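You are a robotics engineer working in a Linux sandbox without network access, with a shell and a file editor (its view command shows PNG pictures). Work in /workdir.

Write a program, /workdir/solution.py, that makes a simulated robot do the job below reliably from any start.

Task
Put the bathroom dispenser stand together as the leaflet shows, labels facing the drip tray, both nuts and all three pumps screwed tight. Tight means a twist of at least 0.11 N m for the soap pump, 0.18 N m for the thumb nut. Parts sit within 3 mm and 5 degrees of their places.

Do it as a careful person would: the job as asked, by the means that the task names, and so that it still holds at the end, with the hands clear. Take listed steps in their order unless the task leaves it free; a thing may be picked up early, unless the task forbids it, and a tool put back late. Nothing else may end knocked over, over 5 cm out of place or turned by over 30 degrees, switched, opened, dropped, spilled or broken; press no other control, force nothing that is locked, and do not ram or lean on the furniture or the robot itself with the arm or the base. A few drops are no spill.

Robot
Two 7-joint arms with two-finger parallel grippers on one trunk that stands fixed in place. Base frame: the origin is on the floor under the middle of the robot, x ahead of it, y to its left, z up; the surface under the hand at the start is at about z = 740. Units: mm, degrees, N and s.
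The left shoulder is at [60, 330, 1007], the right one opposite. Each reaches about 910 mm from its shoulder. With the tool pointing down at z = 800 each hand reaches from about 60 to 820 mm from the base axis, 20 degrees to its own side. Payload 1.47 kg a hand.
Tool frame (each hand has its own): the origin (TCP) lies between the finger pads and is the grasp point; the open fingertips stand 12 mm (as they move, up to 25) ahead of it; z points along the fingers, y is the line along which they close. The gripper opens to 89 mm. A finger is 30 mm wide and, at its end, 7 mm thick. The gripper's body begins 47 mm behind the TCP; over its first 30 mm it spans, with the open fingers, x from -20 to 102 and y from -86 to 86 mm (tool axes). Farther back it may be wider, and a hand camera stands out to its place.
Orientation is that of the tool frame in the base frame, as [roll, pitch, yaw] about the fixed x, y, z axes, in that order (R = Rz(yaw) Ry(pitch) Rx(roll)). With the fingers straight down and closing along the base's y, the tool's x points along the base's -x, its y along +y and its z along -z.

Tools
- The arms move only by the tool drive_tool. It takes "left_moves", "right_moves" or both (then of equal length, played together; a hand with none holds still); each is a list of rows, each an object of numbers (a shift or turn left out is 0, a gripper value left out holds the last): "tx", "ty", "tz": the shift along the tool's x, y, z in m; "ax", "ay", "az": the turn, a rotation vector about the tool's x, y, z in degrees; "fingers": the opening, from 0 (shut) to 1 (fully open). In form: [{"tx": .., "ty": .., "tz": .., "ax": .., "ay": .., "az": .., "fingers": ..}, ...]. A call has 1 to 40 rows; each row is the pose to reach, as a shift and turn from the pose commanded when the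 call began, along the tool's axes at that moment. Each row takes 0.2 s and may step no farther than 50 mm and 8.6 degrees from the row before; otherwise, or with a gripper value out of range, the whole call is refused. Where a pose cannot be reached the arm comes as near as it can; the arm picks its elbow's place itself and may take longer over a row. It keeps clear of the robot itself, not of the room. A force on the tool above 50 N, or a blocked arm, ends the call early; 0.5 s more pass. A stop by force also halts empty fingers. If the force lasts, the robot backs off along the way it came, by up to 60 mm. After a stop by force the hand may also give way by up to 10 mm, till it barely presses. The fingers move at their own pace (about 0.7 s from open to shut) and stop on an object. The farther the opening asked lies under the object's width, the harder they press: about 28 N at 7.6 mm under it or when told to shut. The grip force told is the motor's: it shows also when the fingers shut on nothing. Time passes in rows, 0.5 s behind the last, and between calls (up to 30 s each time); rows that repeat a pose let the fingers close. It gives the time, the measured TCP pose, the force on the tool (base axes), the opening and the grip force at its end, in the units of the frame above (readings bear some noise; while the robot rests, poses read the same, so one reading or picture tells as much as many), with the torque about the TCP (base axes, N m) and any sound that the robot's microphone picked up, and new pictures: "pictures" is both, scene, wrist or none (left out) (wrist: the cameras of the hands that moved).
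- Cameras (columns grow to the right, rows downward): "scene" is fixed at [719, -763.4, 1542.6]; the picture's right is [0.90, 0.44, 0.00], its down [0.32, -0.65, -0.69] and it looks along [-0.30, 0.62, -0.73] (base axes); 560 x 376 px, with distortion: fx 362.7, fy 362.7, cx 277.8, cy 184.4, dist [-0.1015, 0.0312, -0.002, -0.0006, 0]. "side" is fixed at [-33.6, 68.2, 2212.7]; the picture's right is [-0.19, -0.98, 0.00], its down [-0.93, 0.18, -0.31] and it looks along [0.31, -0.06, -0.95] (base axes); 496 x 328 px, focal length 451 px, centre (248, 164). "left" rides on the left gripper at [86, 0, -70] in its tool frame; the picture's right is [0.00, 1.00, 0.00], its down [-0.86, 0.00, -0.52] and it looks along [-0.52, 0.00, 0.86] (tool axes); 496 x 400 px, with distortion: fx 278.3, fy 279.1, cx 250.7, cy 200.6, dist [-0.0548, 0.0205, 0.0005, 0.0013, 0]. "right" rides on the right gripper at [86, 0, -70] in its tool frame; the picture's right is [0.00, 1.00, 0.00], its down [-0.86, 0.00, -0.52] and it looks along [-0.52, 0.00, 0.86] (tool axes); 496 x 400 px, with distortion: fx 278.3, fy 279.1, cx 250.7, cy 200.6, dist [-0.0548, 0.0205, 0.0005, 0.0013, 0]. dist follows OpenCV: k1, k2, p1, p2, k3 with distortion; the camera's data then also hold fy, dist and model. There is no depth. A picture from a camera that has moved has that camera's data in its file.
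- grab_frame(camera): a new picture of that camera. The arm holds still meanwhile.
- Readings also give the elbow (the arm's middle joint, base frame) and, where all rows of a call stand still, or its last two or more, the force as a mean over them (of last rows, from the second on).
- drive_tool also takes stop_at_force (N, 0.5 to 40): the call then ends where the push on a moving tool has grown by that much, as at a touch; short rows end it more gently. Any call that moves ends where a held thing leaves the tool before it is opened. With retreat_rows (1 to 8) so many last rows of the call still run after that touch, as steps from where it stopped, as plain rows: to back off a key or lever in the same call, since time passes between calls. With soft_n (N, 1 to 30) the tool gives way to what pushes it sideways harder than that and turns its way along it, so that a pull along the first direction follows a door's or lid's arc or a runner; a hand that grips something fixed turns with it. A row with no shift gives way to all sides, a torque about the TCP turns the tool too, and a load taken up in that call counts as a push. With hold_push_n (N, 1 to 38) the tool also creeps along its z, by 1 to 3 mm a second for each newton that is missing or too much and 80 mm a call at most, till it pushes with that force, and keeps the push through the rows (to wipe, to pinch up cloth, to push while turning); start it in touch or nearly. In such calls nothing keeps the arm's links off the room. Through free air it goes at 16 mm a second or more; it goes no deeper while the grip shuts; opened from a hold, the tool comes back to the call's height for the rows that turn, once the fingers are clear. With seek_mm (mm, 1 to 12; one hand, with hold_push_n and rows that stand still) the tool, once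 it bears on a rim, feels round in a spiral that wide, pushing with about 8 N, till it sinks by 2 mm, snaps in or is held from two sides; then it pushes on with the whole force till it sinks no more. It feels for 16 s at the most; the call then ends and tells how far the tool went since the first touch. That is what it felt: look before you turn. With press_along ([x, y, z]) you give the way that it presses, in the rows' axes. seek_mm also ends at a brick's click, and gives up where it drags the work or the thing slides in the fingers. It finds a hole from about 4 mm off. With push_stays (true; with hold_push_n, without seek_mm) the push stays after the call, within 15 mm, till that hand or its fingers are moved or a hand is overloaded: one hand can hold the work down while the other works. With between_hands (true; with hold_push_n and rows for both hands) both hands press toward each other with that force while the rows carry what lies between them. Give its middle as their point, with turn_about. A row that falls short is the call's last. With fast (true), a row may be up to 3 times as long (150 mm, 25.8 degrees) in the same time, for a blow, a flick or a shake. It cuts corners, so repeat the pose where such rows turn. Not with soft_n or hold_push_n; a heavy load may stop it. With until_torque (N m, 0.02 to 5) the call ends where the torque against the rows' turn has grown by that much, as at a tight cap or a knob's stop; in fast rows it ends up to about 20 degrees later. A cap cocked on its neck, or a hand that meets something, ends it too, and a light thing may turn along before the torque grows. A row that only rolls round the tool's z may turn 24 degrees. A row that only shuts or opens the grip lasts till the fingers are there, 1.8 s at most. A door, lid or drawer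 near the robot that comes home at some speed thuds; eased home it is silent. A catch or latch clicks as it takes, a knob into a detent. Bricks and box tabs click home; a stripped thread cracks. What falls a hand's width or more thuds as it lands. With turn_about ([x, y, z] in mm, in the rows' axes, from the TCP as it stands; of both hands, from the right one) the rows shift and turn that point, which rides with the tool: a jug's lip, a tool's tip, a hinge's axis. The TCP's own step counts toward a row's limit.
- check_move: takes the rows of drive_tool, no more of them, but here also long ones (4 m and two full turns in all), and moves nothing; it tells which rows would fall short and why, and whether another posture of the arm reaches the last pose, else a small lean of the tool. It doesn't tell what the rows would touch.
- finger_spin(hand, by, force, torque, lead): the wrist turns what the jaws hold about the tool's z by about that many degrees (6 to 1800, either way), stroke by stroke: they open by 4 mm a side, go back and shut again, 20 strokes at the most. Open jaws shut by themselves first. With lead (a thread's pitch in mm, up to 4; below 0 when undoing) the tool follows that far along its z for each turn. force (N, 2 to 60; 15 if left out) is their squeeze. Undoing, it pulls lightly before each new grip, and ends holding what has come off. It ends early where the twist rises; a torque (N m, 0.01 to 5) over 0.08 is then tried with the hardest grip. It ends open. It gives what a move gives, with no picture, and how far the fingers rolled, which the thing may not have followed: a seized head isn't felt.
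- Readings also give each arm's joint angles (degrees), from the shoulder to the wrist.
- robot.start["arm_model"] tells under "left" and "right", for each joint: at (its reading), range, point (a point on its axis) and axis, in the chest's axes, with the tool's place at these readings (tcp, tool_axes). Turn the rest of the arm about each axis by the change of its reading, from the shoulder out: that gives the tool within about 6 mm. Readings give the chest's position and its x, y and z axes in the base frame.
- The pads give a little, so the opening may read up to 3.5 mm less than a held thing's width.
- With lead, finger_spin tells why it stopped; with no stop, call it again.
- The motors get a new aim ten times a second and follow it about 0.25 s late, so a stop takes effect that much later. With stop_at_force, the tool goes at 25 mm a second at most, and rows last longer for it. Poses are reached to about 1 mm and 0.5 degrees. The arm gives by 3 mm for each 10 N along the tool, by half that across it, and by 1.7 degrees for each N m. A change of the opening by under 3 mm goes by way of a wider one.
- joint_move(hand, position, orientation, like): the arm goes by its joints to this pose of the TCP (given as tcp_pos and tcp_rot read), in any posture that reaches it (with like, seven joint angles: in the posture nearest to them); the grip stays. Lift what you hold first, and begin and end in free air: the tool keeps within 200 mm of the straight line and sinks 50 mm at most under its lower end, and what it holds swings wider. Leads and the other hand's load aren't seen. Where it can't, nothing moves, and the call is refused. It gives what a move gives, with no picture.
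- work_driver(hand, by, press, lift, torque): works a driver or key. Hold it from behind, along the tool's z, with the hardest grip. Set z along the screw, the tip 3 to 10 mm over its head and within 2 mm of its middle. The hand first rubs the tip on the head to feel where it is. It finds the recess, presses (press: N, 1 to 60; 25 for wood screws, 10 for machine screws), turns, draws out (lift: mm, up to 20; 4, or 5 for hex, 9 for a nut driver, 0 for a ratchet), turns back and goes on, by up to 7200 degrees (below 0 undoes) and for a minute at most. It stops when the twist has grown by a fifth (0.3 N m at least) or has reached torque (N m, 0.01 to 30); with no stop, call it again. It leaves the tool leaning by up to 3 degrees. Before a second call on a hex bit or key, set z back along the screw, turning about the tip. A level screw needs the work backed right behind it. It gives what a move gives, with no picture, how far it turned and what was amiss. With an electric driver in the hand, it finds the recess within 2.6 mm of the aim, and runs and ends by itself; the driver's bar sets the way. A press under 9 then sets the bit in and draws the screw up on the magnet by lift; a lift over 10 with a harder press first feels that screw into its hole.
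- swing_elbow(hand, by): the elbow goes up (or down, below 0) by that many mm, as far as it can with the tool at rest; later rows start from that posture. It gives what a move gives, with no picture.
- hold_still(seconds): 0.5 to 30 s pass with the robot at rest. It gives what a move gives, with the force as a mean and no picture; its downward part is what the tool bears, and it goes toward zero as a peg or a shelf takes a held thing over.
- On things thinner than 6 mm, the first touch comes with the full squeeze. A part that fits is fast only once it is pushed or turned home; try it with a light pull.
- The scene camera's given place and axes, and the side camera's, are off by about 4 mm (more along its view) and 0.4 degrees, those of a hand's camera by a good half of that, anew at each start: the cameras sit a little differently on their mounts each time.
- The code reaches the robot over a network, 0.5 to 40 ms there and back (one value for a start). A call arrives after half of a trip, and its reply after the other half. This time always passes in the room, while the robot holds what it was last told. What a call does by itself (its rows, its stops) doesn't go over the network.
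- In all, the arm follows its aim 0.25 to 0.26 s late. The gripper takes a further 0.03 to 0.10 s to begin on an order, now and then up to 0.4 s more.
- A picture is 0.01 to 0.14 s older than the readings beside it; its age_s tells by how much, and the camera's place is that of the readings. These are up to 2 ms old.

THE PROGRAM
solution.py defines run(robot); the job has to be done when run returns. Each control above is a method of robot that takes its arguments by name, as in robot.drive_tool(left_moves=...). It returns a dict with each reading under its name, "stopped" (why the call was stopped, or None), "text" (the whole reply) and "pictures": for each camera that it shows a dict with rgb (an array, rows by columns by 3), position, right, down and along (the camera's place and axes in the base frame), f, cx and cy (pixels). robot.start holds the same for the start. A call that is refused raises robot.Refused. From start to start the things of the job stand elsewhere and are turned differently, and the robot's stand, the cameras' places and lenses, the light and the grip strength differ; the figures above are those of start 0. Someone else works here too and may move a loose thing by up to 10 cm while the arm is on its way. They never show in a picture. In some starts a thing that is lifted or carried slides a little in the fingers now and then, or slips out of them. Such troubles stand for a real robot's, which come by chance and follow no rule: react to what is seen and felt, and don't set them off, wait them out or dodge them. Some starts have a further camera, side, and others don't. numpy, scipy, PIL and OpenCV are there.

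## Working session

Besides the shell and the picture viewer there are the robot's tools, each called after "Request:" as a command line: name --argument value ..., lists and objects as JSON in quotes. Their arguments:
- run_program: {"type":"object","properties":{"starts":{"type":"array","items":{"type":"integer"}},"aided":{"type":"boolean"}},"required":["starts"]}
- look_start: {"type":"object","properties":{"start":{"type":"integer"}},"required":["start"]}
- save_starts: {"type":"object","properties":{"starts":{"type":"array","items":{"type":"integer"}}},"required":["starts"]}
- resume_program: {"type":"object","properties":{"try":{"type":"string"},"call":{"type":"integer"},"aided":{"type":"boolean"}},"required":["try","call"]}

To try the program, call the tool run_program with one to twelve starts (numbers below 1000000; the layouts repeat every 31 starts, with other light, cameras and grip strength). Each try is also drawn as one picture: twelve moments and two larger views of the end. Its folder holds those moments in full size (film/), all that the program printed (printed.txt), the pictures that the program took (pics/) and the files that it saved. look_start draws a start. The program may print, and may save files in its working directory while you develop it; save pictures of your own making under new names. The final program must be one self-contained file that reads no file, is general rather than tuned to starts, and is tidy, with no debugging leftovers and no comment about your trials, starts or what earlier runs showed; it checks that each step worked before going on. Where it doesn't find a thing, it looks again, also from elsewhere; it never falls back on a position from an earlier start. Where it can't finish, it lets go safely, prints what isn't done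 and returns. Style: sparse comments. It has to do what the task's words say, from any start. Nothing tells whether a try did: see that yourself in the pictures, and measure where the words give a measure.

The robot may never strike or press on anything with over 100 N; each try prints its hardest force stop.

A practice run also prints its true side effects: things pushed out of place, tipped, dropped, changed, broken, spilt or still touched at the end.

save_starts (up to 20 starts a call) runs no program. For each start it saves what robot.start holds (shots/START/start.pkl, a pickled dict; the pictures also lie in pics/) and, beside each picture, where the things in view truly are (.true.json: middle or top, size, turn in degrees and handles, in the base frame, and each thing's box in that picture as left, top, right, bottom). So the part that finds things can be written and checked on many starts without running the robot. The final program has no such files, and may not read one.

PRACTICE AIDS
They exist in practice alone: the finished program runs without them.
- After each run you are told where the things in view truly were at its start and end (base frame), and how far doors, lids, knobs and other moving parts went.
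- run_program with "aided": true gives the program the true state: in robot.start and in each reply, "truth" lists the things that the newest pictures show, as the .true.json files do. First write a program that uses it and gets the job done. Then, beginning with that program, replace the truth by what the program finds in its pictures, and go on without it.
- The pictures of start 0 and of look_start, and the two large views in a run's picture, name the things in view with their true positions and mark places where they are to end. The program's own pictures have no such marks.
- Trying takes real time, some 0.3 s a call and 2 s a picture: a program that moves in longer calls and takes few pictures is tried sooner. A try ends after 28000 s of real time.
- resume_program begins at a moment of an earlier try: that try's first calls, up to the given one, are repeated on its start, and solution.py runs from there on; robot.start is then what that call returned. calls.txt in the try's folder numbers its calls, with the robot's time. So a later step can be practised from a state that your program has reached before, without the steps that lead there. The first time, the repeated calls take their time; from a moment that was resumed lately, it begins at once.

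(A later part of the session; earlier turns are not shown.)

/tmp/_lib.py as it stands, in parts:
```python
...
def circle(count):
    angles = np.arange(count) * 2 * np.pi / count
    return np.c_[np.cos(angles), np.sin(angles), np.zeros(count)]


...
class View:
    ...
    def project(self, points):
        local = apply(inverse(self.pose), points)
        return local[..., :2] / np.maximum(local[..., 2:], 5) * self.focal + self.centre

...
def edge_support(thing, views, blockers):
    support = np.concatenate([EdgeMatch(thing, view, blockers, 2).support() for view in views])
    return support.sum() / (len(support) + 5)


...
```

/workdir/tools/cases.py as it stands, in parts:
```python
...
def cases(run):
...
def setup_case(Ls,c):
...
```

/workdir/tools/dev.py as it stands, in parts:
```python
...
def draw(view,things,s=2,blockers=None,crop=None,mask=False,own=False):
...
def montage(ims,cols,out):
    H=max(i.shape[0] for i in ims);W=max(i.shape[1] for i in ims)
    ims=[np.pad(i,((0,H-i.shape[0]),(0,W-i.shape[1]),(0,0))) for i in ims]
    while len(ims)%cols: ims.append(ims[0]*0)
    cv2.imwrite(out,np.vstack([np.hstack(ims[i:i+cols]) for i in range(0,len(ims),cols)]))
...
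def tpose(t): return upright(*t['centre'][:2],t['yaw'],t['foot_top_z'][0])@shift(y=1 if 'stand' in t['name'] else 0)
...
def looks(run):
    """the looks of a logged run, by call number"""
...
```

```bash
cd /workdir; cat src/x_debug.py src/x_stress.py tools/cases.py tools/dev.py tools/lg.sh tools/show.py
```

```text
# ================================================================ development logging
import pickle, time, traceback, sys
np.set_printoptions(suppress=True,linewidth=200,precision=1)
_LOG=open('log.txt','w'); _D={'n':0,'job':None,'depth':0,'t':0,'truth':[], 'sum':[]}
def _log(*a): print(f"{_D['n']:4d} {_D['t']:6.1f}"+' '*(1+_D['depth']),*a,file=_LOG,flush=True)
_call=Arm.call
def _c(self,name,**k):
    _D['n']+=1
    try: o=_call(self,name,**k)
    except Trouble as e: _D['n']-=1; _log('REFUSED',e); raise
    _D['t']=o.get('time_s',_D['t'])
    if 'truth' in o and name=='grab_frame': _D['truth']=o['truth']
    if name!='grab_frame':
        rows=k.get(self.side+'_moves',[]); opt={a:b for a,b in k.items() if not a.endswith('_moves') and a not in('position','orientation','like','hand')}
        extra=[l for l in o['text'].split('\n') if l and not l.startswith(('time_s','left_','right_','chest','left joints','right joints','truth'))]
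        last=np.array([rows[-1][a]*m for a,m in zip(('tx','ty','tz','ax','ay','az'),[1e3]*3+[1]*3)]) if rows else ''
        _log(f"> {self.side[0]} {name[:5]}{len(rows)} {last} {opt or ''} @{self.pose[:3,3]} q{self.joints.round().astype(int)} F{self.reading('ft_force')} T{self.state[self.side+'_torque']} w{self.opening}",*extra)
    return o
Arm.call=_c
_look=Arm.look
def _l(self,*a):
    v=_look(self,*a); j=_D['job']; v.n=_D['n']; _log('look',self.side,v.eye)
    pickle.dump(dict(n=_D['n'],side=self.side,tool=self.pose,opening=self.opening,table_from=a[0],mount=self.mount.copy(),truth=_D['truth'],
        poses=[(t.name,t.pose,t.fitted) for t in j.things],held=j.held and j.things.index(j.held),lost=[i for i,t in enumerate(j.things) if t.pose is None],stack=[f.name for f in traceback.extract_stack() if f.name not in ('g','_l','_i')][-6:]),open('looks.pkl','ab'))
    return v
Arm.look=_l
def _desc(t):
    if t.pose is None: return t.name+' None'
    s=f"{t.name} {t.middle} yaw{yaw_of(t.pose):.1f} tilt{angle_between(t.pose[:3,2],UP):.1f}"
    c=[u for u in _D['truth'] if t.name in u['name']]
    if c:
        u=min(c,key=lambda u:norm(u['centre']-t.middle)); s+=f" | true {u['centre']} {u['yaw']} {u['tilt']} err{t.middle-u['centre']}"
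    return s
def _show(x):
    if isinstance(x,Thing): return _desc(x)
    if isinstance(x,Pick): return f"pick({x.arm.side} w{x.grasp.width} at{x.grasp.pose[:3,3]} z{x.grasp.pose[:3,2]} lift{x.lift})"
    if isinstance(x,Grasp): return f"grasp({x.pose[:3,3]} z{np.round(x.pose[:3,2],2).tolist()})"
    if isinstance(x,Place): return f"place({x.target.poses[x.index][:3,3]} base={x.target.base and x.target.base.name})"
    if isinstance(x,(bool,np.bool_,int,str)): return str(x)
    if isinstance(x,(float,np.floating)): return f'{x:.2f}'
    return ''
def _wrap(cls,name,enter=True):
    f=getattr(cls,name)
    def g(self,*a,**k):
        if enter: _log(name,*filter(None,map(_show,a)))
        _D['depth']+=1; t0=time.process_time()
        try: r=f(self,*a,**k)
        except Trouble as e: _D['depth']-=1; _log('!!',name,e); raise
        _D['depth']-=1; t0=time.process_time()-t0
        _log('=',name,_show(r),*[_show(x) for x in (a[:1] if name!='in_hand' else [self.held]) if isinstance(x,Thing)],(self.held.local-inverse(a[0].pose))[:3,3] if name=='in_hand' else '',f'cpu{t0:.0f}' if t0>2 else ''); return r
    setattr(cls,name,g)
for _n in 'take put screw lower tighten hunt bring install fasten draw_stand_near read_label sits get_bearings measure_stand set_aside aim_spout inspect'.split(): _wrap(Job,_n)
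for _n in 'in_hand confirm spot plan_step check_stand'.split(): _wrap(Job,_n,False)
def _wf(name):
    f=globals()[name]
    def g(t,*a,**k):
        r=f(t,*a,**k); _D[name]=r
        if sys._getframe(1).f_code.co_name in('confirm','sits','spot','put','measure_stand'): _log('   ',name,_show(r),_desc(t) if name in('fit','best_fit') else '')
        return r
    globals()[name]=g
for _n in 'search best_fit fit edge_support shade_support'.split(): _wf(_n)
_insist=Job.insist
def _i(self,step,*a):
    n,t=_D['n'],_D['t']
    try: return _insist(self,step,*a)
    finally:
        _D['sum'].append(f"{n}:{_D['t']-t:.0f}")
        if step.__name__=='g' and not a:
            for x in self.things: _log('known',_desc(x))
            _log('mounts',[np.round(r.mount,2).tolist() for r in self.arms],self.area.tolist())
Job.insist=_i
_init=Job.__init__
def _ii(self,r): _init(self,r); _D['job']=self
Job.__init__=_ii
_run=run
def run(robot):
    t0=time.process_time()
    try: _run(robot)
    except Exception: traceback.print_exc(limit=-4); _log(traceback.format_exc())
    print(' '.join(_D['sum']),f"t{_D['t']:.0f} cpu{time.process_time()-t0:.0f}")

# ================================================================ stress: lets things fall
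_S={'left':None,'rng':None,'count':collections.Counter()}
_take=Job.take
def _t(self,thing,pick):
    if _S['rng'] is None: _S['rng']=np.random.default_rng(int(abs(self.stand.pose[0,3])*1000)); _S['screw']=_S['rng'].random()<SCREW_NUTS
    _S['left']=None; _take(self,thing,pick); r=_S['rng']
    if _S['count'][id(thing)]<2 and r.random()<DROP[type(thing).__name__]/(1+_S['count'][id(thing)]): _S['left']=r.uniform(0.5,11)
Job.take=_t
_send=Arm.send
def _s(self,twists,**o):
    if self.held and _S['left'] is not None and self.asked==0 and 'hold_push_n' not in o:
        tw=np.array(twists,float); dur=max(.2*len(tw),norm(tw[-1,:3])/25*('stop_at_force' in o))
        if _S['left']<dur:
            k=int(_S['left']/dur*len(tw)); _S['left']=None; _S['count'][id(self.held)]+=1
            rows=[dict(zip(("tx","ty","tz","ax","ay","az"),(t/np.repeat([1000,1],3)).tolist()),fingers=0 if i<k else (self.opening+9)/OPEN) for i,t in enumerate(tw[:k+4])]
            self.call('drive_tool',**{f'{self.side}_moves':rows},**o); _log('DROP',self.held.name,self.pose[:3,3],f'{k}/{len(tw)}')
            _send(self,[np.zeros(6)]); return 'left'
        _S['left']-=dur+.6
    return _send(self,twists,**o)
Arm.send=_s
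_screw=Job.screw
def _sc(self,part,thread):
    if isinstance(part,Nut) and not _S['screw'] or isinstance(part,Pump) and not SCREW_PUMPS: _S['skip']=True; return
    _screw(self,part,thread)
Job.screw=_sc
if not SCREW_PUMPS: Job.aim_spout=lambda *a:None
_sits=Job.sits
def _si(self,*a,**k): return _S.pop('skip',False) or _sits(self,*a,**k)
Job.sits=_si
_ins=Job.insist
def _in(self,step,*a):
    if a and isinstance(a[0],list) and not (a[1].base.fitted or a[1].base is self.stand and self.bar.fitted): return True
    if not _ins(self,step,*a):
        print('FAILED STEP'); _log('FAILED STEP')
        if not a: return False
        self.finish()
        for p in self.parts:
            p.lost_at=None
    return True
Job.insist=_in
# collects the view sets of all searches after a loss
exec(open('/workdir/tools/dev.py').read())
import re
def cases(run):
    Ls=looks(run); out=[]; cur=[]
    for line in open(glob.glob(f'/workdir/runs/{run}')[0]+'/log.txt'):
        w=line.split()
        if len(w)<3 or not w[0].isdigit(): continue
        if w[2]=='look': cur.append(int(w[0]))
        elif w[2] in('inspect','hunt') or w[2]=='=' and w[3] in ('confirm','in_hand','sits'): cur=[]
        elif w[2]=='=' and w[3]=='spot':
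            if cur and int(w[0])>40: out.append(dict(run=run,ns=cur,line=line.strip(),name=re.search(r'(True|False) ([a-z ]+?) (\[|None)',line).group(2),stack=Ls[cur[-1]].get('stack')))
            cur=[]
    return Ls,out
def setup_case(Ls,c):
    L=Ls[c['ns'][-1]]; T=thingsof(L); views=[viewof(Ls[n]) for n in c['ns']]
    thing=next(t for t in T if t.name==c['name'] and t.pose is None) if any(t.name==c['name'] and t.pose is None for t in T) else None
    K=[t for t in T if t.pose is not None]
    tr={}
    for n in c['ns']:
        for u in Ls[n]['truth']:
            if c['name'] in u['name'] and not any(k.name==c['name'] and norm(k.middle-u['centre'])<14 for k in K): tr[tuple(np.round(np.array(u['centre'])/8))]=u
    return thing,views,K,list(tr.values()),L
import sys; sys.path.append("/workdir/tools")
import sys,os,glob,pickle,json,time
import numpy as np, cv2
_src=''.join(open(f).read() for f in sorted(glob.glob('/workdir/src/p[0-9]*.py')))
open('/tmp/_lib.py','w').write(_src)
exec(compile(_src,'/tmp/_lib.py','exec'))
def snapf(d,i): return pickle.load(open(glob.glob(f'{d}/snap_{i:03d}_*.pkl')[0],'rb'))+(glob.glob(f'{d}/snap_{i:03d}_*.pkl')[0].split('_')[-1][:-4],)
def toolpose(L,h): return frame(Rotation.from_euler('xyz',L[h+'_tcp_rot'],degrees=True).as_matrix(),L[h+'_tcp_pos'])
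def loadviews(d,idx,mounts=None):
    mounts=mounts if mounts is not None else {}
    out=[]
    for i in idx:
        P,L,c=snapf(d,i); m=mounts.setdefault(c,np.zeros(6))
        v=View(P,m,toolpose(L,c),L[c+'_grip_width']) if c in('left','right') else View(P,m)
        v.cam=c; v.L=L; out.append(v)
    return out
def draw(view,things,s=2,blockers=None,crop=None,mask=False,own=False):
    im=np.clip((view.smooth[...,::-1]/255.)**0.7*280,0,255).astype(np.uint8)
    if mask: im[view.free<.5]=im[view.free<.5]//2+np.array([60,0,0],np.uint8)
    im=cv2.resize(im,None,fx=s,fy=s,interpolation=cv2.INTER_CUBIC)
    for t in things:
        m=EdgeMatch(t,view,things if blockers is None else blockers,2,own=own)
        for p,q in zip(view.project(m.points),m.support()):
            cv2.circle(im,tuple(np.round(((p+.5)*s-.5)*8).astype(int)),6,(0,int(255*min(1,q*2)),int(255*(1-q))),-1,cv2.LINE_AA,3)
    if crop is not None:
        c=(view.project(crop[0])*s).astype(int); h=crop[1]
        im=cv2.getRectSubPix(im,(2*h,2*crop[-1]),tuple(map(float,c)))
    return im
def montage(ims,cols,out):
    H=max(i.shape[0] for i in ims);W=max(i.shape[1] for i in ims)
    ims=[np.pad(i,((0,H-i.shape[0]),(0,W-i.shape[1]),(0,0))) for i in ims]
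    while len(ims)%cols: ims.append(ims[0]*0)
    cv2.imwrite(out,np.vstack([np.hstack(ims[i:i+cols]) for i in range(0,len(ims),cols)]))
np.set_printoptions(suppress=True,linewidth=180,precision=2)
def truths(d):
    out={}
    for f in sorted(glob.glob(d+'/snap_*.pkl')):
        for t in pickle.load(open(f,'rb'))[1].get('truth',[]): out[(t['name'],tuple(np.round(np.array(t['centre'])/15)))]=t
    L=[]
    for t in out.values():
        if not any(u['name']==t['name'] and norm(np.subtract(u['centre'],t['centre']))<6 for u in L): L.append(t)
    return L
def tpose(t): return upright(*t['centre'][:2],t['yaw'],t['foot_top_z'][0])@shift(y=1 if 'stand' in t['name'] else 0)
from PIL import Image
def looks(run):
    """the looks of a logged run, by call number"""
    d=glob.glob(f'/workdir/runs/{run}')[0]; out={}; f=open(d+'/looks.pkl','rb')
    pics=sorted((p for p in glob.glob(d+'/pics/*.png') if not os.path.basename(p).startswith('000_')),key=lambda p:int(os.path.basename(p).split('_')[0]))
    for p in pics:
        try: L=pickle.load(f)
        except EOFError: break
        assert L['side'] in p
        L['file']=p; out[L['n']]=L
    return out
def viewof(L,mount=None):
    P=json.load(open(L['file'][:-3]+'json')); P['rgb']=np.array(Image.open(L['file']).convert('RGB'))
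    v=View(P,L['mount'] if mount is None else mount,L['tool'],L['opening'],L['table_from']); v.n=L['n']; return v
def thingsof(L):
    T=[Leaflet(),Holder(),Rest(),Stand(),Bar(),Tray(),Bottle("shampoo","green"),Bottle("conditioner","cream"),Bottle("body wash","brown"),Pump(),Pump(),Pump(),Nut(),Nut()]
    for t,p in zip(T,L['poses']): t.pose=p[1]
    for t,p in zip(T,L['poses']):
        if p[2] and t.pose is not None: t.attach(T[3]); T[3].riders.append(t)
    return T
def known(T): return [t for t in T if t.pose is not None]
#!/bin/bash
# lg.sh run from to [grep -v pattern]
awk -v a=$2 -v b=$3 '$1>=a && $1<=b' /workdir/runs/$1*/log.txt | grep -v "known\|${4:-zzzz}" | sed -e 's/  */ /g; s/\[ /[/g; s/ \]/]/g; s/stopped in row \([0-9]*\) ([a-z]* hand): /STOP\1 /; s/; the commanded pose is now the measured one//; s/{.stop_at_force.: /{f/; s/drive/d/; s/ tilt0.0//; s/press_along[^]]*]//; s/-0\.\([] ]\)/0\1/g; s/\([0-9]\)\.\([] ]\)/\1\2/g; s/hold_push_n/hp/; s/until_torque/ut/; s/the force on the tool//' | cut -c1-${W:-210}
# show.py run n1 n2 ... : draws the model known at each look
exec(open('/workdir/tools/dev.py').read())
Ls=looks(sys.argv[1]); ims=[]
for n in sys.argv[2:]:
    L=Ls[min(Ls,key=lambda k:abs(k-int(n)))]; v=viewof(L); T=known(thingsof(L))
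    im=draw(v,[] if os.environ.get('RAW') else T,s=float(os.environ.get('S',1.3)),blockers=T); cv2.putText(im,str(L['n']),(5,20),0,.7,(0,255,255),2); ims.append(im)
montage(ims,int(os.environ.get('C',2)),'/workdir/view/show.png')
```

```bash
cd /workdir; ls runs | tr '\n' ' '; echo; for r in runs/02[3-6]*; do echo "$r: $(grep -ci 'left the\|slipped\|slid in' $r/log.txt 2>/dev/null) $(tail -1 $r/printed.txt | cut -c1-150)"; done; du -sh runs; df -h /workdir | tail -1
```

```text
004_start0 006_start0 007_start1 007_start10 007_start15 007_start2 007_start4 007_start8 008_start29 009_start29 010_start29 011_start29 012_start29 013_start29 014_start29 015_start29 016_start29 017_start29 018_start1 018_start10 018_start12 018_start15 018_start18 018_start2 018_start20 018_start22 018_start25 018_start30 018_start4 018_start8 019_start30 020_start12 020_start30 021_start22 022_start22 023_start0 023_start13 023_start29 023_start3 024_start0 024_start13 024_start29 025_start34 025_start37 025_start44 025_start60 026_start34 027_start62 027_start65 027_start68 027_start75 
runs/023_start0: 0 0:10 t10 cpu0
runs/023_start13: 0 0:10 t10 cpu0
runs/023_start29: 0 0:10 t10 cpu0
runs/023_start3: 0 0:10 t10 cpu0
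runs/024_start0: 1 0:232 79:0 79:65 119:32 146:80 203:30 226:81 t524 cpu140
runs/024_start13: 1 0:85 32:0 32:189 169:60 206:26 223:48 247:88 315:118 388:144 483:280 t1048 cpu201
runs/024_start29: 1 0:86 32:0 32:215 183:35 213:23 t363 cpu93
runs/025_start34: 0 0:90 35:0 35:37 55:38 77:43 101:34 124:32 143:109 214:184 331:127 407:114 480:121 t935 cpu126
runs/025_start37: 3 0:92 35:0 35:32 53:31 72:69 113:37 134:27 156:180 t475 cpu102
runs/025_start44: 4 0:91 35:0 35:77 t181 cpu106
runs/025_start60: 4 0:89 34:0 34:72 t174 cpu101
runs/026_start34:   stroke 184 [804.0, 244.0, 759.0] -91.0 102 bottle [([632.0, 130.0, 810.0], -87.0)] [592.5 134.2 932.4] F [ 0.1  0.3 -0.3] Tz -0.01 45.9
740M	runs
/dev/vda        252G  2.3G   79G   3% /
```

```bash
cd /workdir; cat view/ov.txt | head -30 | cut -c1-260; cat tools/mock.py; cat tools/det.py
```

```text
0 ['scene', 'right', 'left', 'side'] [383.3, 80.9, 1105.1] [376.2, -268.9, 1071.0] [-0.1, 0.0, 1007.0]
    bar rest [442.0, 298.0, 747.0] [192.0, 60.0, 14.0] -71.0 0 [740.0, 754.0]
    body wash bottle [322.0, 4.0, 798.0] [44.0, 44.0, 117.0] 33.0 0 [740.0, 857.0]
    conditioner bottle [325.0, 187.0, 798.0] [44.0, 44.0, 117.0] 67.0 0 [740.0, 857.0]
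    dispenser stand [570.0, -117.0, 803.0] [284.0, 112.0, 126.0] -164.0 0 [740.0, 866.0]
    drip tray [405.0, -347.0, 748.0] [180.0, 34.0, 16.0] -100.0 0 [740.0, 756.0]
    lock bar [442.0, 298.0, 757.0] [280.0, 38.0, 6.0] -71.0 0 [754.0, 760.0]
    pump holder [532.0, -360.0, 779.0] [230.0, 70.0, 78.0] -90.0 0 [740.0, 818.0]
    shampoo bottle [448.0, 69.0, 798.0] [44.0, 44.0, 117.0] 142.0 0 [740.0, 857.0]
    soap pump [386.0, -110.0, 758.0] [32.0, 52.0, 101.0] -139.0 102 [726.0, 791.0]
    soap pump [451.0, -365.0, 752.0] [32.0, 52.0, 101.0] -16.0 90 [728.0, 777.0]
    soap pump [692.0, -329.0, 758.0] [32.0, 52.0, 101.0] -159.0 102 [726.0, 791.0]
    thumb nut [389.0, -489.0, 749.0] [27.0, 27.0, 18.0] -35.0 0 [740.0, 758.0]
    thumb nut [746.0, -365.0, 749.0] [27.0, 27.0, 18.0] 141.0 0 [740.0, 758.0]
1 ['scene', 'right', 'left', 'side'] [351.4, 172.4, 1105.0] [446.9, -200.0, 1068.2] [0.1, -0.0, 1007.0]
    body wash bottle [550.0, 490.0, 798.0] [44.0, 44.0, 117.0] 172.0 0 [740.0, 857.0]
    conditioner bottle [699.0, 199.0, 798.0] [44.0, 44.0, 117.0] -147.0 0 [740.0, 857.0]
    dispenser stand [722.0, 34.0, 803.0] [284.0, 112.0, 126.0] 163.0 0 [740.0, 866.0]
    drip tray [536.0, -177.0, 748.0] [180.0, 34.0, 16.0] -91.0 0 [740.0, 756.0]
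    lock bar [758.0, 431.0, 757.0] [280.0, 38.0, 6.0] -112.0 0 [754.0, 760.0]
    pump holder [732.0, -210.0, 779.0] [230.0, 70.0, 78.0] -90.0 0 [740.0, 818.0]
    shampoo bottle [584.0, 392.0, 798.0] [44.0, 44.0, 117.0] -153.0 0 [740.0, 857.0]
    soap pump [501.0, -267.0, 752.0] [32.0, 52.0, 101.0] 26.0 90 [728.0, 777.0]
    soap pump [505.0, -120.0, 754.0] [32.0, 52.0, 101.0] -63.0 80 [715.0, 793.0]
    soap pump [653.0, -71.0, 758.0] [32.0, 52.0, 101.0] 36.0 100 [726.0, 789.0]
    thumb nut [466.0, -163.0, 749.0] [27.0, 27.0, 18.0] -171.0 0 [740.0, 758.0]
    thumb nut [658.0, -197.0, 749.0] [27.0, 27.0, 18.0] 9.0 0 [740.0, 758.0]
2 ['scene', 'right', 'left', 'side'] [373.5, 118.0, 1104.6] [387.4, -253.4, 1059.1] [-0.0, -0.1, 1007.2]
    bar rest [519.0, 255.0, 747.0] [192.0, 60.0, 14.0] -70.0 0 [740.0, 754.0]
    body wash bottle [352.0, 274.0, 798.0] [44.0, 44.0, 117.0] -5.0 0 [740.0, 857.0]
# kinematic mock: perception replaced by truth; usage: mock.py layouts...
exec(open('/workdir/tools/dev.py').read())
exec([l for l in open('/workdir/src/x_lab.py') if l.startswith('ARM_MODEL')][0])
import re,traceback
VERB=os.environ.get('V')
def layout(n):
    T={}
    for f in glob.glob(f'/workdir/shots/{n}/pics/*.true.json'):
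        for t in json.load(open(f))['things']: T[(t['name'],tuple(t['centre']))]=t
    for d in glob.glob(f'/workdir/runs/018_start{n}'):
        for t in truths(d):
            if t['name'] in('leaflet','pump holder'): T[(t['name'],tuple(t['centre']))]=t
    return list(T.values())
class Refused(Exception): pass
class FakeView:
    def __init__(s,p,m,tool,*a): s.eye=apply(tool,CAMERA[:3,3])
    def sees(s,p,b): return np.ones(len(p),bool)
class Robot:
    Refused=Refused
    def __init__(s):
        s.st={'chest axes':np.eye(3),'chest position':[0,0,1007],'arm_model':ARM_MODEL,'stopped':None,'pictures':{'left':0,'right':0}}
        s.t=0;s.calls=0;s.pics=0;s.ch={};s.P={};s.turned=0;s.worst=(99,)
        for h in('left','right'):
            s.ch[h]=Chain(ARM_MODEL[h],shift(z=1007)); s.set(h,np.array(ARM_MODEL[h]['at'])); s.st[h+'_grip_width']=89; s.st[h+'_ft_force']=[0,0,0]; s.st[h+'_torque']=[0,0,.3]
        s.start=dict(s.st)
    def set(s,h,q,P=None):
        P=s.ch[h].forward(q[None])[0] if P is None else P; s.P[h]=P
        s.st.update({h+'_tcp_pos':P[:3,3].copy(),h+'_tcp_rot':Rotation.from_matrix(P[:3,:3]).as_euler('xyz',degrees=True),h+'_joint angles':q})
    def grab_frame(s,camera): s.pics+=1; s.t+=.3; return dict(s.st)
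    def joint_move(s,hand,position,orientation,like): s.set(hand,np.array(like)); s.t+=4; return dict(s.st)
    def drive_tool(s,left_moves=None,right_moves=None,**o):
        h='left' if left_moves else 'right'; P0=prev=s.P[h]; s.calls+=1; s.t+=.5; s.st['stopped']=None
        for r in left_moves or right_moves:
            P=P0@shift(r['tx']*1e3,r['ty']*1e3,r['tz']*1e3)@turn(r['ax'],r['ay'],r['az']); d=inverse(prev)@P; a=rotation_between(np.eye(4),d)
            if norm(d[:3,3])>50 or norm(a)>(24 if norm(a[:2])+norm(d[:3,3])<1e-6 else 8.6): raise RuntimeError(f'row too long {d[:3,3]} {a}')
            q=s.ch[h].solve(P,s.st[h+'_joint angles'],spare=0)[0]
            if np.isnan(q[0]) or np.abs(q-s.st[h+'_joint angles']).max()>30: print('   IK jump',q.round(),s.st[h+'_joint angles'].round()); q=s.st[h+'_joint angles'] if np.isnan(q[0]) else q
            s.t+=max(.2,norm(d[:3,3])/25*('stop_at_force' in o)); s.set(h,q,P); prev=P
            w=r['fingers']*89; w=max(w,s.width) if w==0 and s.st[h+'_grip_width']>0 and (len(left_moves or right_moves)==1 or s.shut) else w
            if abs(w-s.st[h+'_grip_width'])>1: s.t+=.8
            s.shut=r['fingers']==0 and w>0; s.st[h+'_grip_width']=w
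            if o.get('stop_at_force')==6 and s.shut and s.lowering and r is (left_moves or right_moves)[-1] and len(left_moves or right_moves)>1 and norm(d[:3,3])<4.1: s.st['stopped']='touch'
            if 'until_torque' in o and 'hold_push_n' in o:
                s.turned+=a[2]
                if s.turned>s.need: s.st['stopped']='tight'; break
        return dict(s.st)
    width=0;shut=False;lowering=True
View=FakeView
fit=best_fit=settle=edge_support=shade_support=lambda *a,**k:.8
calibrate=lambda *a,**k:None
Cell.check_stand=lambda *a:None
spout_turns=lambda *a:[]
Job.in_hand=lambda *a:True
def find_label(b,k):
    b.label_found=any(unit(v.eye-b.middle)@-b.pose[:3,1]>.3 for v in b.views) or len(b.views)>15; return -b.pose[None,:3,1]
def search(thing,*a,**k):
    thing.pose=thing.truth if thing.pose is None else thing.pose; return 0 if thing.pose is None else .8
def wrap(cls,name,before):
    f=getattr(cls,name)
    def g(self,*a,**k): before(self,*a); return f(self,*a,**k)
    setattr(cls,name,g)
LOG=[]
def on_take(j,t,p): R.width=p.grasp.width; LOG.append(f"{t.name.split()[-1][:4]}:{p.arm.side[0]}{angle_between(-(t.pose@p.grasp.pose)[:3,2],UP):.0f}"+('' if p.grasp.cost<2.5 else f'w{p.grasp.width:.0f}')+('' if p.lift[2]==45 else 'x'))
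def on_put(j,t,g,p): LOG[-1]+=('' if p.target.base else '*')+(f">{angle_between(-(p.target.poses[p.index]@g.pose)[:3,2],UP):.0f}" if isinstance(t,Pump) else '')
def on_screw(j,p,th): R.width=th.width; R.turned=0; R.need=715 if th.lift else 2300
wrap(Job,'take',on_take); wrap(Job,'put',on_put); wrap(Job,'screw',on_screw)
def setup(job,n,rng):
    T=layout(n); by=lambda nm:[t for t in T if t['name'].startswith(nm)]
    for t in job.things: t.truth=None
    for t,nm in [(job.stand,'dispenser'),(job.tray,'drip'),(job.bar,'lock'),(job.holder,'pump holder')]+[(b,b.name) for b in job.bottles]:
        if by(nm): t.truth=tpose(by(nm)[0])
    for b in job.bottles:
        if b.truth is None: b.truth=upright(560,330,10)
    for t,u in zip(job.nuts,by('thumb')): t.truth=tpose(u)
    u=by('leaflet'); job.leaflet.truth=(upright(*u[0]['centre'][:2],u[0]['yaw']) if u else upright(max(t['centre'][0] for t in T if t['centre'][1]>50)+210,300,-90))@shift(y=-94)@Leaflet.rests[0]
    done=[]
    for t in job.things:
        if t.truth is not None: c=copy.copy(t); c.pose=t.truth; done.append(c)
    for t,u in zip(job.pumps,by('soap')):
        c=[]
        for yaw in rng.permutation(36)*10:
            for roll in (78,-78):
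                P=turn(z=yaw)@turn(x=u['tilt'])@turn(z=roll); P[:3,3]=u['centre']-P[:3,:3]@t.bounds.mid
                g=gaps(apply(P,t.skin(5)),0,done,table=0).min(); c.append((min(g,0)-(0 if u['centre'][2]<761 or g<3 else 1),P))
        t.truth=max(c,key=lambda x:x[0])[1]; c=copy.copy(t); c.pose=t.truth; done.append(c)
_init=Job.__init__
for n in map(int,sys.argv[1:]):
    R=Robot(); LOG.clear(); J=[]
    def init(self,r): _init(self,r); setup(self,n%31,np.random.default_rng(n)); J.append(self)
    Job.__init__=init; t0=time.time()
    _pd=globals().get('_pd') or plan_drag
    def plan_drag(*a):
        p=_pd(*a); LOG.append('drag?' if p is None else f"drag{p[2][:2].astype(int).tolist()}{len(p[4])}".replace(' ','')); return p
    try: run(R)
    except Exception: traceback.print_exc(limit=-3)
    print(n,f'cpu{time.time()-t0:.0f} t{R.t:.0f} c{R.calls} p{R.pics}',' '.join(LOG),flush=True)
exec(open('/workdir/tools/dev.py').read())
NAMES={'stand':'dispenser stand','green':'shampoo bottle','white':'conditioner bottle','brown':'body wash bottle'}
def err(t,T):
    n=NAMES.get(t.name,t.name); c=[u for u in T if u['name']==n]
    if t.pose is None: return 'none'
    if not c: return '?'
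    m=t.middle if n!='leaflet' else apply(t.pose@inverse(t.rests[0]),[0,94,133])
    u=min(c,key=lambda u:norm(m-u['centre'])); e=norm(m-u['centre'])
    a=0 if n in('soap pump','thumb nut') else abs((yaw_of(t.pose)-u['yaw']+t.period/2)%t.period-t.period/2)
    if n=='soap pump': a=abs(angle_between(t.pose[:3,2],UP)-u['tilt'])
    return ('' if e<(5 if n!='leaflet' else 14) and a<5 else '!!')+f'{e:.0f}/{a:.0f}'
REG=((230,1050),(-700,700))
for d in sys.argv[1:]:
    V=loadviews(d,range(8)); T=truths(d); known=[]; t0=time.time(); out=[]
    for t in [Leaflet(),Holder(),Bar(),Tray(),Stand(),Bottle('green','green'),Bottle('brown','brown'),Bottle('white','cream'),None,Pump(),Pump(),Pump(),Nut(),Nut(),Pump(),Nut()]:
        if t is None: calibrate([k for k in known[1:]],V,known,V[::4]); continue
        t1=time.time(); s=search(t,V+(loadviews(d,[8]) if t.name=='leaflet' else []),known,REG)
        out.append(f'{t.name.split()[-1][:5]} {s:.2f} {err(t,T)}'+(f' [{time.time()-t1:.0f}s]' if time.time()-t1>5 else ''))
        if s>.3: known.append(t)
    print(d[-2:],f'{time.time()-t0:.0f}s',' | '.join(out),flush=True)
```

View /workdir/start0/pics/000_scene.png

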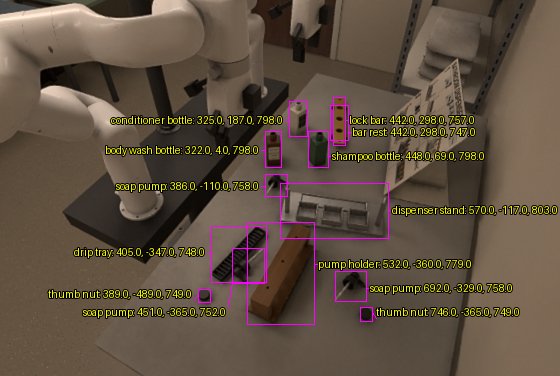

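```bash
cd /workdir; for r in runs/024* runs/025* runs/027*; do echo "== $r"; grep -i 'left the\|slipped\|slid in\|DROP\| take ' $r/log.txt | grep -v '= take' | sed -e 's/  */ /g' | awk '{ if ($3=="take") printf("%s:take %s %s; ",$2,$4,$5); else if ($3=="DROP") printf("\n   %s DROP %s %s\n",$2,$4,$5); else if ($3==">") {printf("\n   LEFT %s\n",substr($0,1,110))} }' | cut -c1-400 | head -24; echo; done
```

```text
== runs/024_start0
242.7:take drip tray; 301.7:take shampoo [447.8; 332.6:take conditioner [324.6; 412.0:take body wash; 449.2:take lock bar; 462.1:take lock bar; 476.3:take lock bar; 494.1:take lock bar; 506.7:take lock bar; 
   LEFT  273 515.8 > l drive2 [ -0. -0. -45. 0. -0. -0.] {'stop_at_force': 14} @[432.9 329.4 827. ] q[ 2 -4 -2 148 0 3

== runs/024_start13
102.3:take drip tray; 234.8:take drip tray; 279.8:take shampoo [523.9; 
   LEFT  176 290.8 > l drive27 [ 8. 316. -13.9 -0. 0. 159.4] @[ 546.5 308.2 1003.6] q[-10 2 12 108 -1 70 -11] F[-0.4 -
304.0:take shampoo [525.7; 337.6:take conditioner [497.; 384.9:take body wash; 412.7:take lock bar; 426.5:take lock bar; 439.1:take lock bar; 452.0:take lock bar; 500.9:take thumb nut; 625.8:take thumb nut; 651.1:take thumb nut; 765.8:take soap pump; 833.2:take soap pump; 877.4:take soap pump; 

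== runs/024_start29
95.9:take drip tray; 209.1:take drip tray; 304.1:take shampoo [394.5; 344.9:take conditioner [476.2; 
   LEFT  222 357.0 > l drive15 [262.8 217.7 -11.7 0. -0. -51.4] @[514.1 -60. 999. ] q[25 26 20 78 -9 77 44] F[-1.4 -2.

== runs/025_start34
102.9:take drip tray; 137.9:take shampoo [592.8; 177.8:take conditioner [448.8; 211.7:take body wash; 255.1:take lock bar; 277.2:take thumb nut; 393.0:take thumb nut; 413.1:take thumb nut; 590.4:take soap pump; 611.3:take soap pump; 705.2:take soap pump; 818.6:take soap pump; 

== runs/025_start37
103.4:take drip tray; 131.3:take shampoo [490.8; 166.1:take conditioner [441.6; 
   LEFT  79 176.9 > r drive24 [-22.6 231.1 -16.5 -0. -0. 124.8] @[491.6 32.1 993.4] q[26 18 17 91 -6 72 64] F[ 0.4 -0.
196.9:take conditioner [463.8; 234.0:take body wash; 265.1:take lock bar; 300.5:take thumb nut; 
   LEFT  222 391.1 > r drive1 [0. 0. 0. 0. 0. 0.] @[ 515. -226.8 879.7] q[ -4 6 17 125 -2 49 -144] F[-2.6 -1.7 2.3] T[

   LEFT  247 417.8 > r drive3 [0. 0. 0. 0. 0. 3.5] @[ 521.9 -236. 884.7] q[ 6 6 6 124 -2 50 -125] F[ 0.2 -1. 0.2] T[-0

== runs/025_start44
101.2:take drip tray; 
   LEFT  44 117.2 > r drive4 [ -3.6 -0.7 -26.1 -0.3 3.3 -0.1] @[501. 53.4 832.3] q[32 31 11 99 -7 51 15] F[0. 0.1 0. ]

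== runs/025_start60
101.8:take drip tray; 
   LEFT  45 117.2 > r drive2 [ 0.4 0.3 28. -0. -0. -0. ] {'stop_at_force': 6} @[ 448.4 -107.2 809.5] q[ -2 13 32 132 -

== runs/027_start62
95.9:take drip tray; 
   111.9 DROP drip tray
144.7:take shampoo [448.5; 167.8:take conditioner [324.8; 
   182.4 DROP conditioner [542.5
224.6:take conditioner [507.4; 249.1:take conditioner [409.7; 
   261.5 DROP conditioner [
319.8:take conditioner [480.2; 360.3:take body wash; 393.3:take lock bar; 429.0:take thumb nut; 
   441.9 DROP thumb nut
681.5:take thumb nut; 
   700.3 DROP thumb nut

   LEFT  368 702.5 > r drive2 [ -2.6 -1.4 -34.7 0.2 -0.1 -0.1] @[ 455.2 -171.5 919.9] q[ 8 -4 14 129 0 56 -24] F[ 0.5 
738.7:take thumb nut; 1332.4:take soap pump; 1848.8:take soap pump; 
   1868.9 DROP soap pump
1964.7:take soap pump; 2079.9:take soap pump; 3625.1:take soap pump; 

== runs/027_start65
95.8:take drip tray; 
   110.3 DROP drip tray
325.6:take drip tray; 505.5:take shampoo [592.6; 545.7:take conditioner [450.2; 
   566.4 DROP conditioner [635.3
595.1:take body wash; 
   607.6 DROP body wash
621.0:take body wash; 659.5:take lock bar; 685.4:take thumb nut; 716.4:take thumb nut; 738.0:take thumb nut; 
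   752.9 DROP thumb nut
790.8:take soap pump; 819.9:take soap pump; 
   833.7 DROP soap pump
872.4:take soap pump; 
   894.2 DROP soap pump
954.8:take soap pump; 
   968.1 DROP soap pump
1038.0:take soap pump; 1171.0:take soap pump; 
   1181.2 DROP soap pump
1238.5:take soap pump; 1385.9:take soap pump; 1518.7:take soap pump; 1655.0:take soap pump; 1789.9:take soap pump; 1891.3:take soap pump; 2028.9:take soap pump; 2209.4:take soap pump; 2250.0:take soap pump; 
   LEFT 1031 2298.6 > l drive6 [ 0. 0. 0. 0. 0. -140.9] @[635.2 -13.8 888.3] q[ 46 48 -27 64 21 72 135] F[-0.6 -1.5 -0

   LEFT 1032 2299.7 > l drive1 [0. 0. 3. 0. 0. 0.] {'stop_at_force': 6} @[635.2 -14.2 885.4] q[ 46 48 -27 64 21 72 135

== runs/027_start68
96.3:take drip tray; 
   107.0 DROP drip tray
154.4:take drip tray; 
   164.6 DROP drip tray
206.5:take drip tray; 242.0:take drip tray; 299.8:take shampoo [490.5; 
   311.9 DROP shampoo [
358.9:take shampoo [521.6; 390.5:take shampoo [469.6; 
   409.0 DROP shampoo [
436.6:take conditioner [443.; 478.5:take body wash; 511.8:take lock bar; 543.3:take thumb nut; 568.2:take thumb nut; 
   588.3 DROP thumb nut
647.1:take thumb nut; 1487.8:take thumb nut; 1510.8:take soap pump; 
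   1529.9 DROP soap pump
1613.9:take soap pump; 1638.7:take soap pump; 1759.5:take soap pump; 
   1779.0 DROP soap pump
2874.8:take soap pump; 2897.3:take soap pump; 
   2911.3 DROP soap pump
2966.5:take soap pump; 
   2989.2 DROP soap pump

   LEFT 1212 3009.4 > l drive2 [0. 0. 0. 0. 0. 0.] {'hold_push_n': 9, 'seek_mm': 4, 'press_along': [-0.746638182285391
3080.1:take soap pump; 3180.9:take soap pump; 3724.1:take drip tray; 

== runs/027_start75
95.3:take drip tray; 
   112.3 DROP drip tray
441.2:take drip tray; 473.5:take shampoo [524.3; 
   488.7 DROP shampoo [588.1
680.3:take conditioner [497.; 712.4:take body wash; 743.0:take lock bar; 
   755.0 DROP lock bar
811.2:take lock bar; 
   831.7 DROP lock bar
869.3:take lock bar; 968.2:take lock bar; 1088.3:take lock bar; 1217.3:take lock bar; 1341.5:take lock bar; 1490.7:take lock bar; 1509.0:take soap pump; 
   1528.2 DROP soap pump
1565.8:take soap pump; 1591.1:take soap pump; 1967.1:take soap pump; 2109.3:take soap pump; 2220.4:take soap pump; 2547.4:take soap pump; 
   2568.7 DROP soap pump

   LEFT 1110 2571.4 > r drive1 [23.9 0. 0. 0. 0. 0. ] @[475. -39.4 898.5] q[ 2 46 7 95 65 104 -143] F[-0.3 -0.3 0.9] T
3334.4:take soap pump; 
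```

```bash
cd /workdir; cat > tools/showcase.py <<'EOF'
exec(open('/workdir/tools/cases.py').read())
C=pickle.load(open('/workdir/view/cases27.pkl','rb')); LS={}
ims=[]
for i in map(int,sys.argv[1:]):
    c=C[i]; Ls=LS.get(c['run']) or LS.setdefault(c['run'],looks(c['run']))
    thing,views,K,tr,L=setup_case(Ls,c)
    print(i,c['run'],c['ns'],c['name'],[(u['centre'],u['yaw'],u['tilt']) for u in tr])
    for v in (views+[None]*4)[:4]:
        if v is None: ims.append(np.zeros((10,10,3),np.uint8)); continue
        im=draw(v,[] ,s=float(os.environ.get('S',0.9)),blockers=K)
        for u in tr: cv2.circle(im,tuple((v.project(np.array(u['centre']))*float(os.environ.get('S',0.9))).astype(int).tolist()),3,(0,0,255),-1)
        cv2.putText(im,f"{i}:{v.n}",(5,20),0,.6,(0,255,255),2); ims.append(im)
montage(ims,4,'/workdir/view/show.png')
EOF
python3 tools/showcase.py 0 43 84 69
```

```text
0 027_start65 [49, 51, 53] drip tray [([583.0, 57.0, 760.0], -87.0, 0)]
43 027_start68 [1410, 1412, 1414, 1416] drip tray [([594.0, -113.0, 765.0], -93.0, 0)]
84 027_start62 [1076, 1078, 1080, 1082] soap pump [([585.0, -132.0, 851.0], 125.0, 0)]
69 027_start62 [228, 230, 232] thumb nut [([698.0, -104.0, 871.0], 154.0, 0)]
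```

View /workdir/view/show.png

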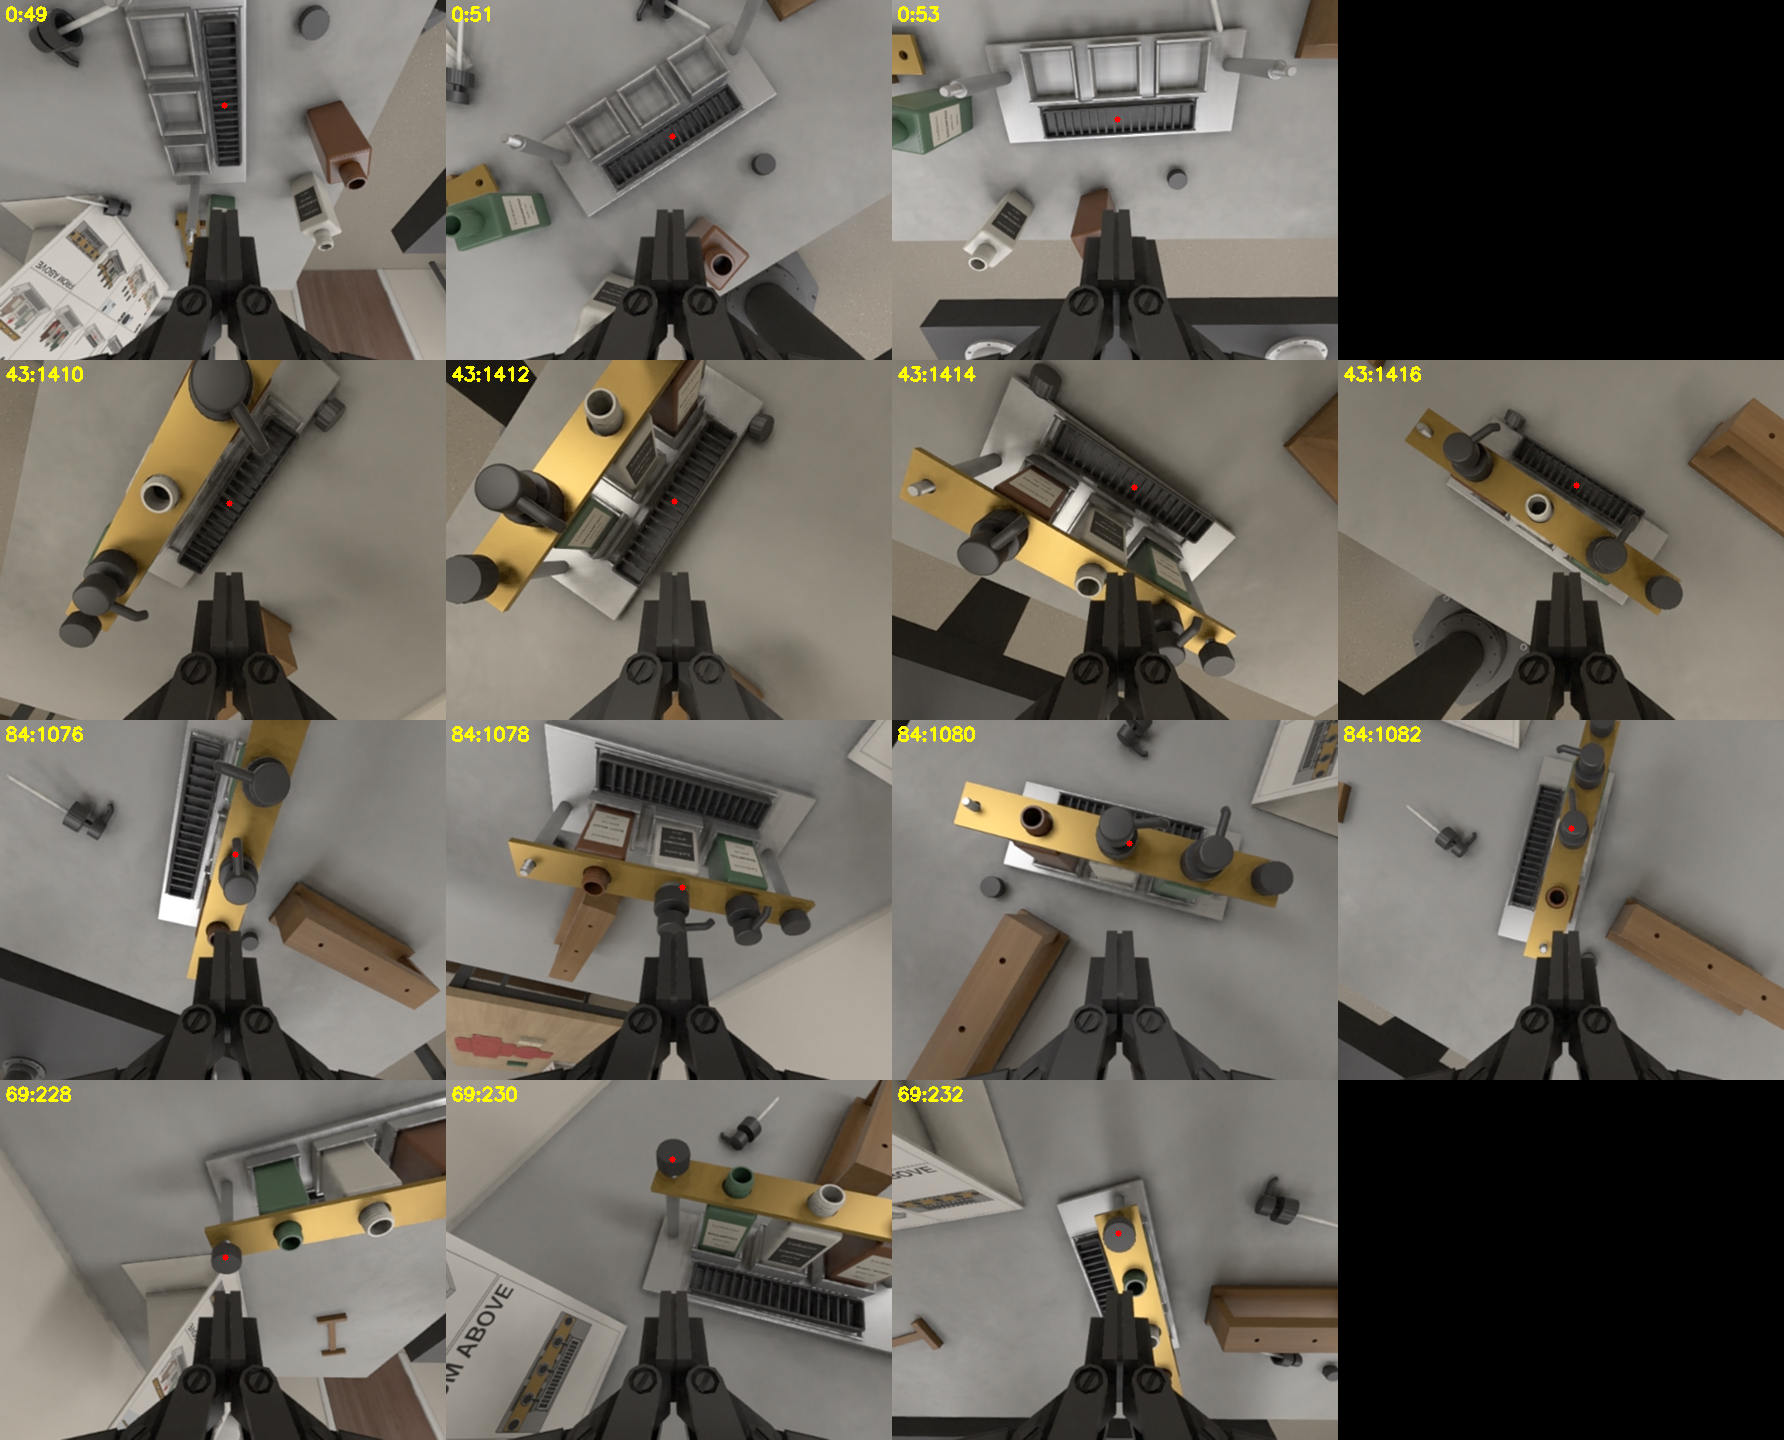

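```bash
cd /workdir; sed -i "s/    thing.target=targets(T,c\['name'\]); t0=time.time()/    thing.target=targets(T,c['name']); t0=time.time()\n    if thing.target.base.pose is None: return f'{i} no base'/" tools/bench.py; cat > /tmp/t1.py <<'EOF'
import sys; sys.argv=['x']; __name__='m'
exec(open('/workdir/tools/bench.py').read())
ims=[]
for i,k in ((0,0),(0,2),(51,0),(51,1),(22,0),(22,1)):
    c,thing,views,K,tr,T,region=load(i)
    thing.pose=tpose(tr[0]); v=views[k]
    ims.append(draw(v,[thing],s=3.5,blockers=K,crop=(thing.middle,420,260)))
    print(edge_support(thing,views,K))
montage(ims,2,'/workdir/view/show.png')
EOF
python3 /tmp/t1.py
```

```text
0.562323893200892
0.562323893200892
0.596930927203195
0.596930927203195
0.6766388820387294
0.6766388820387294
```

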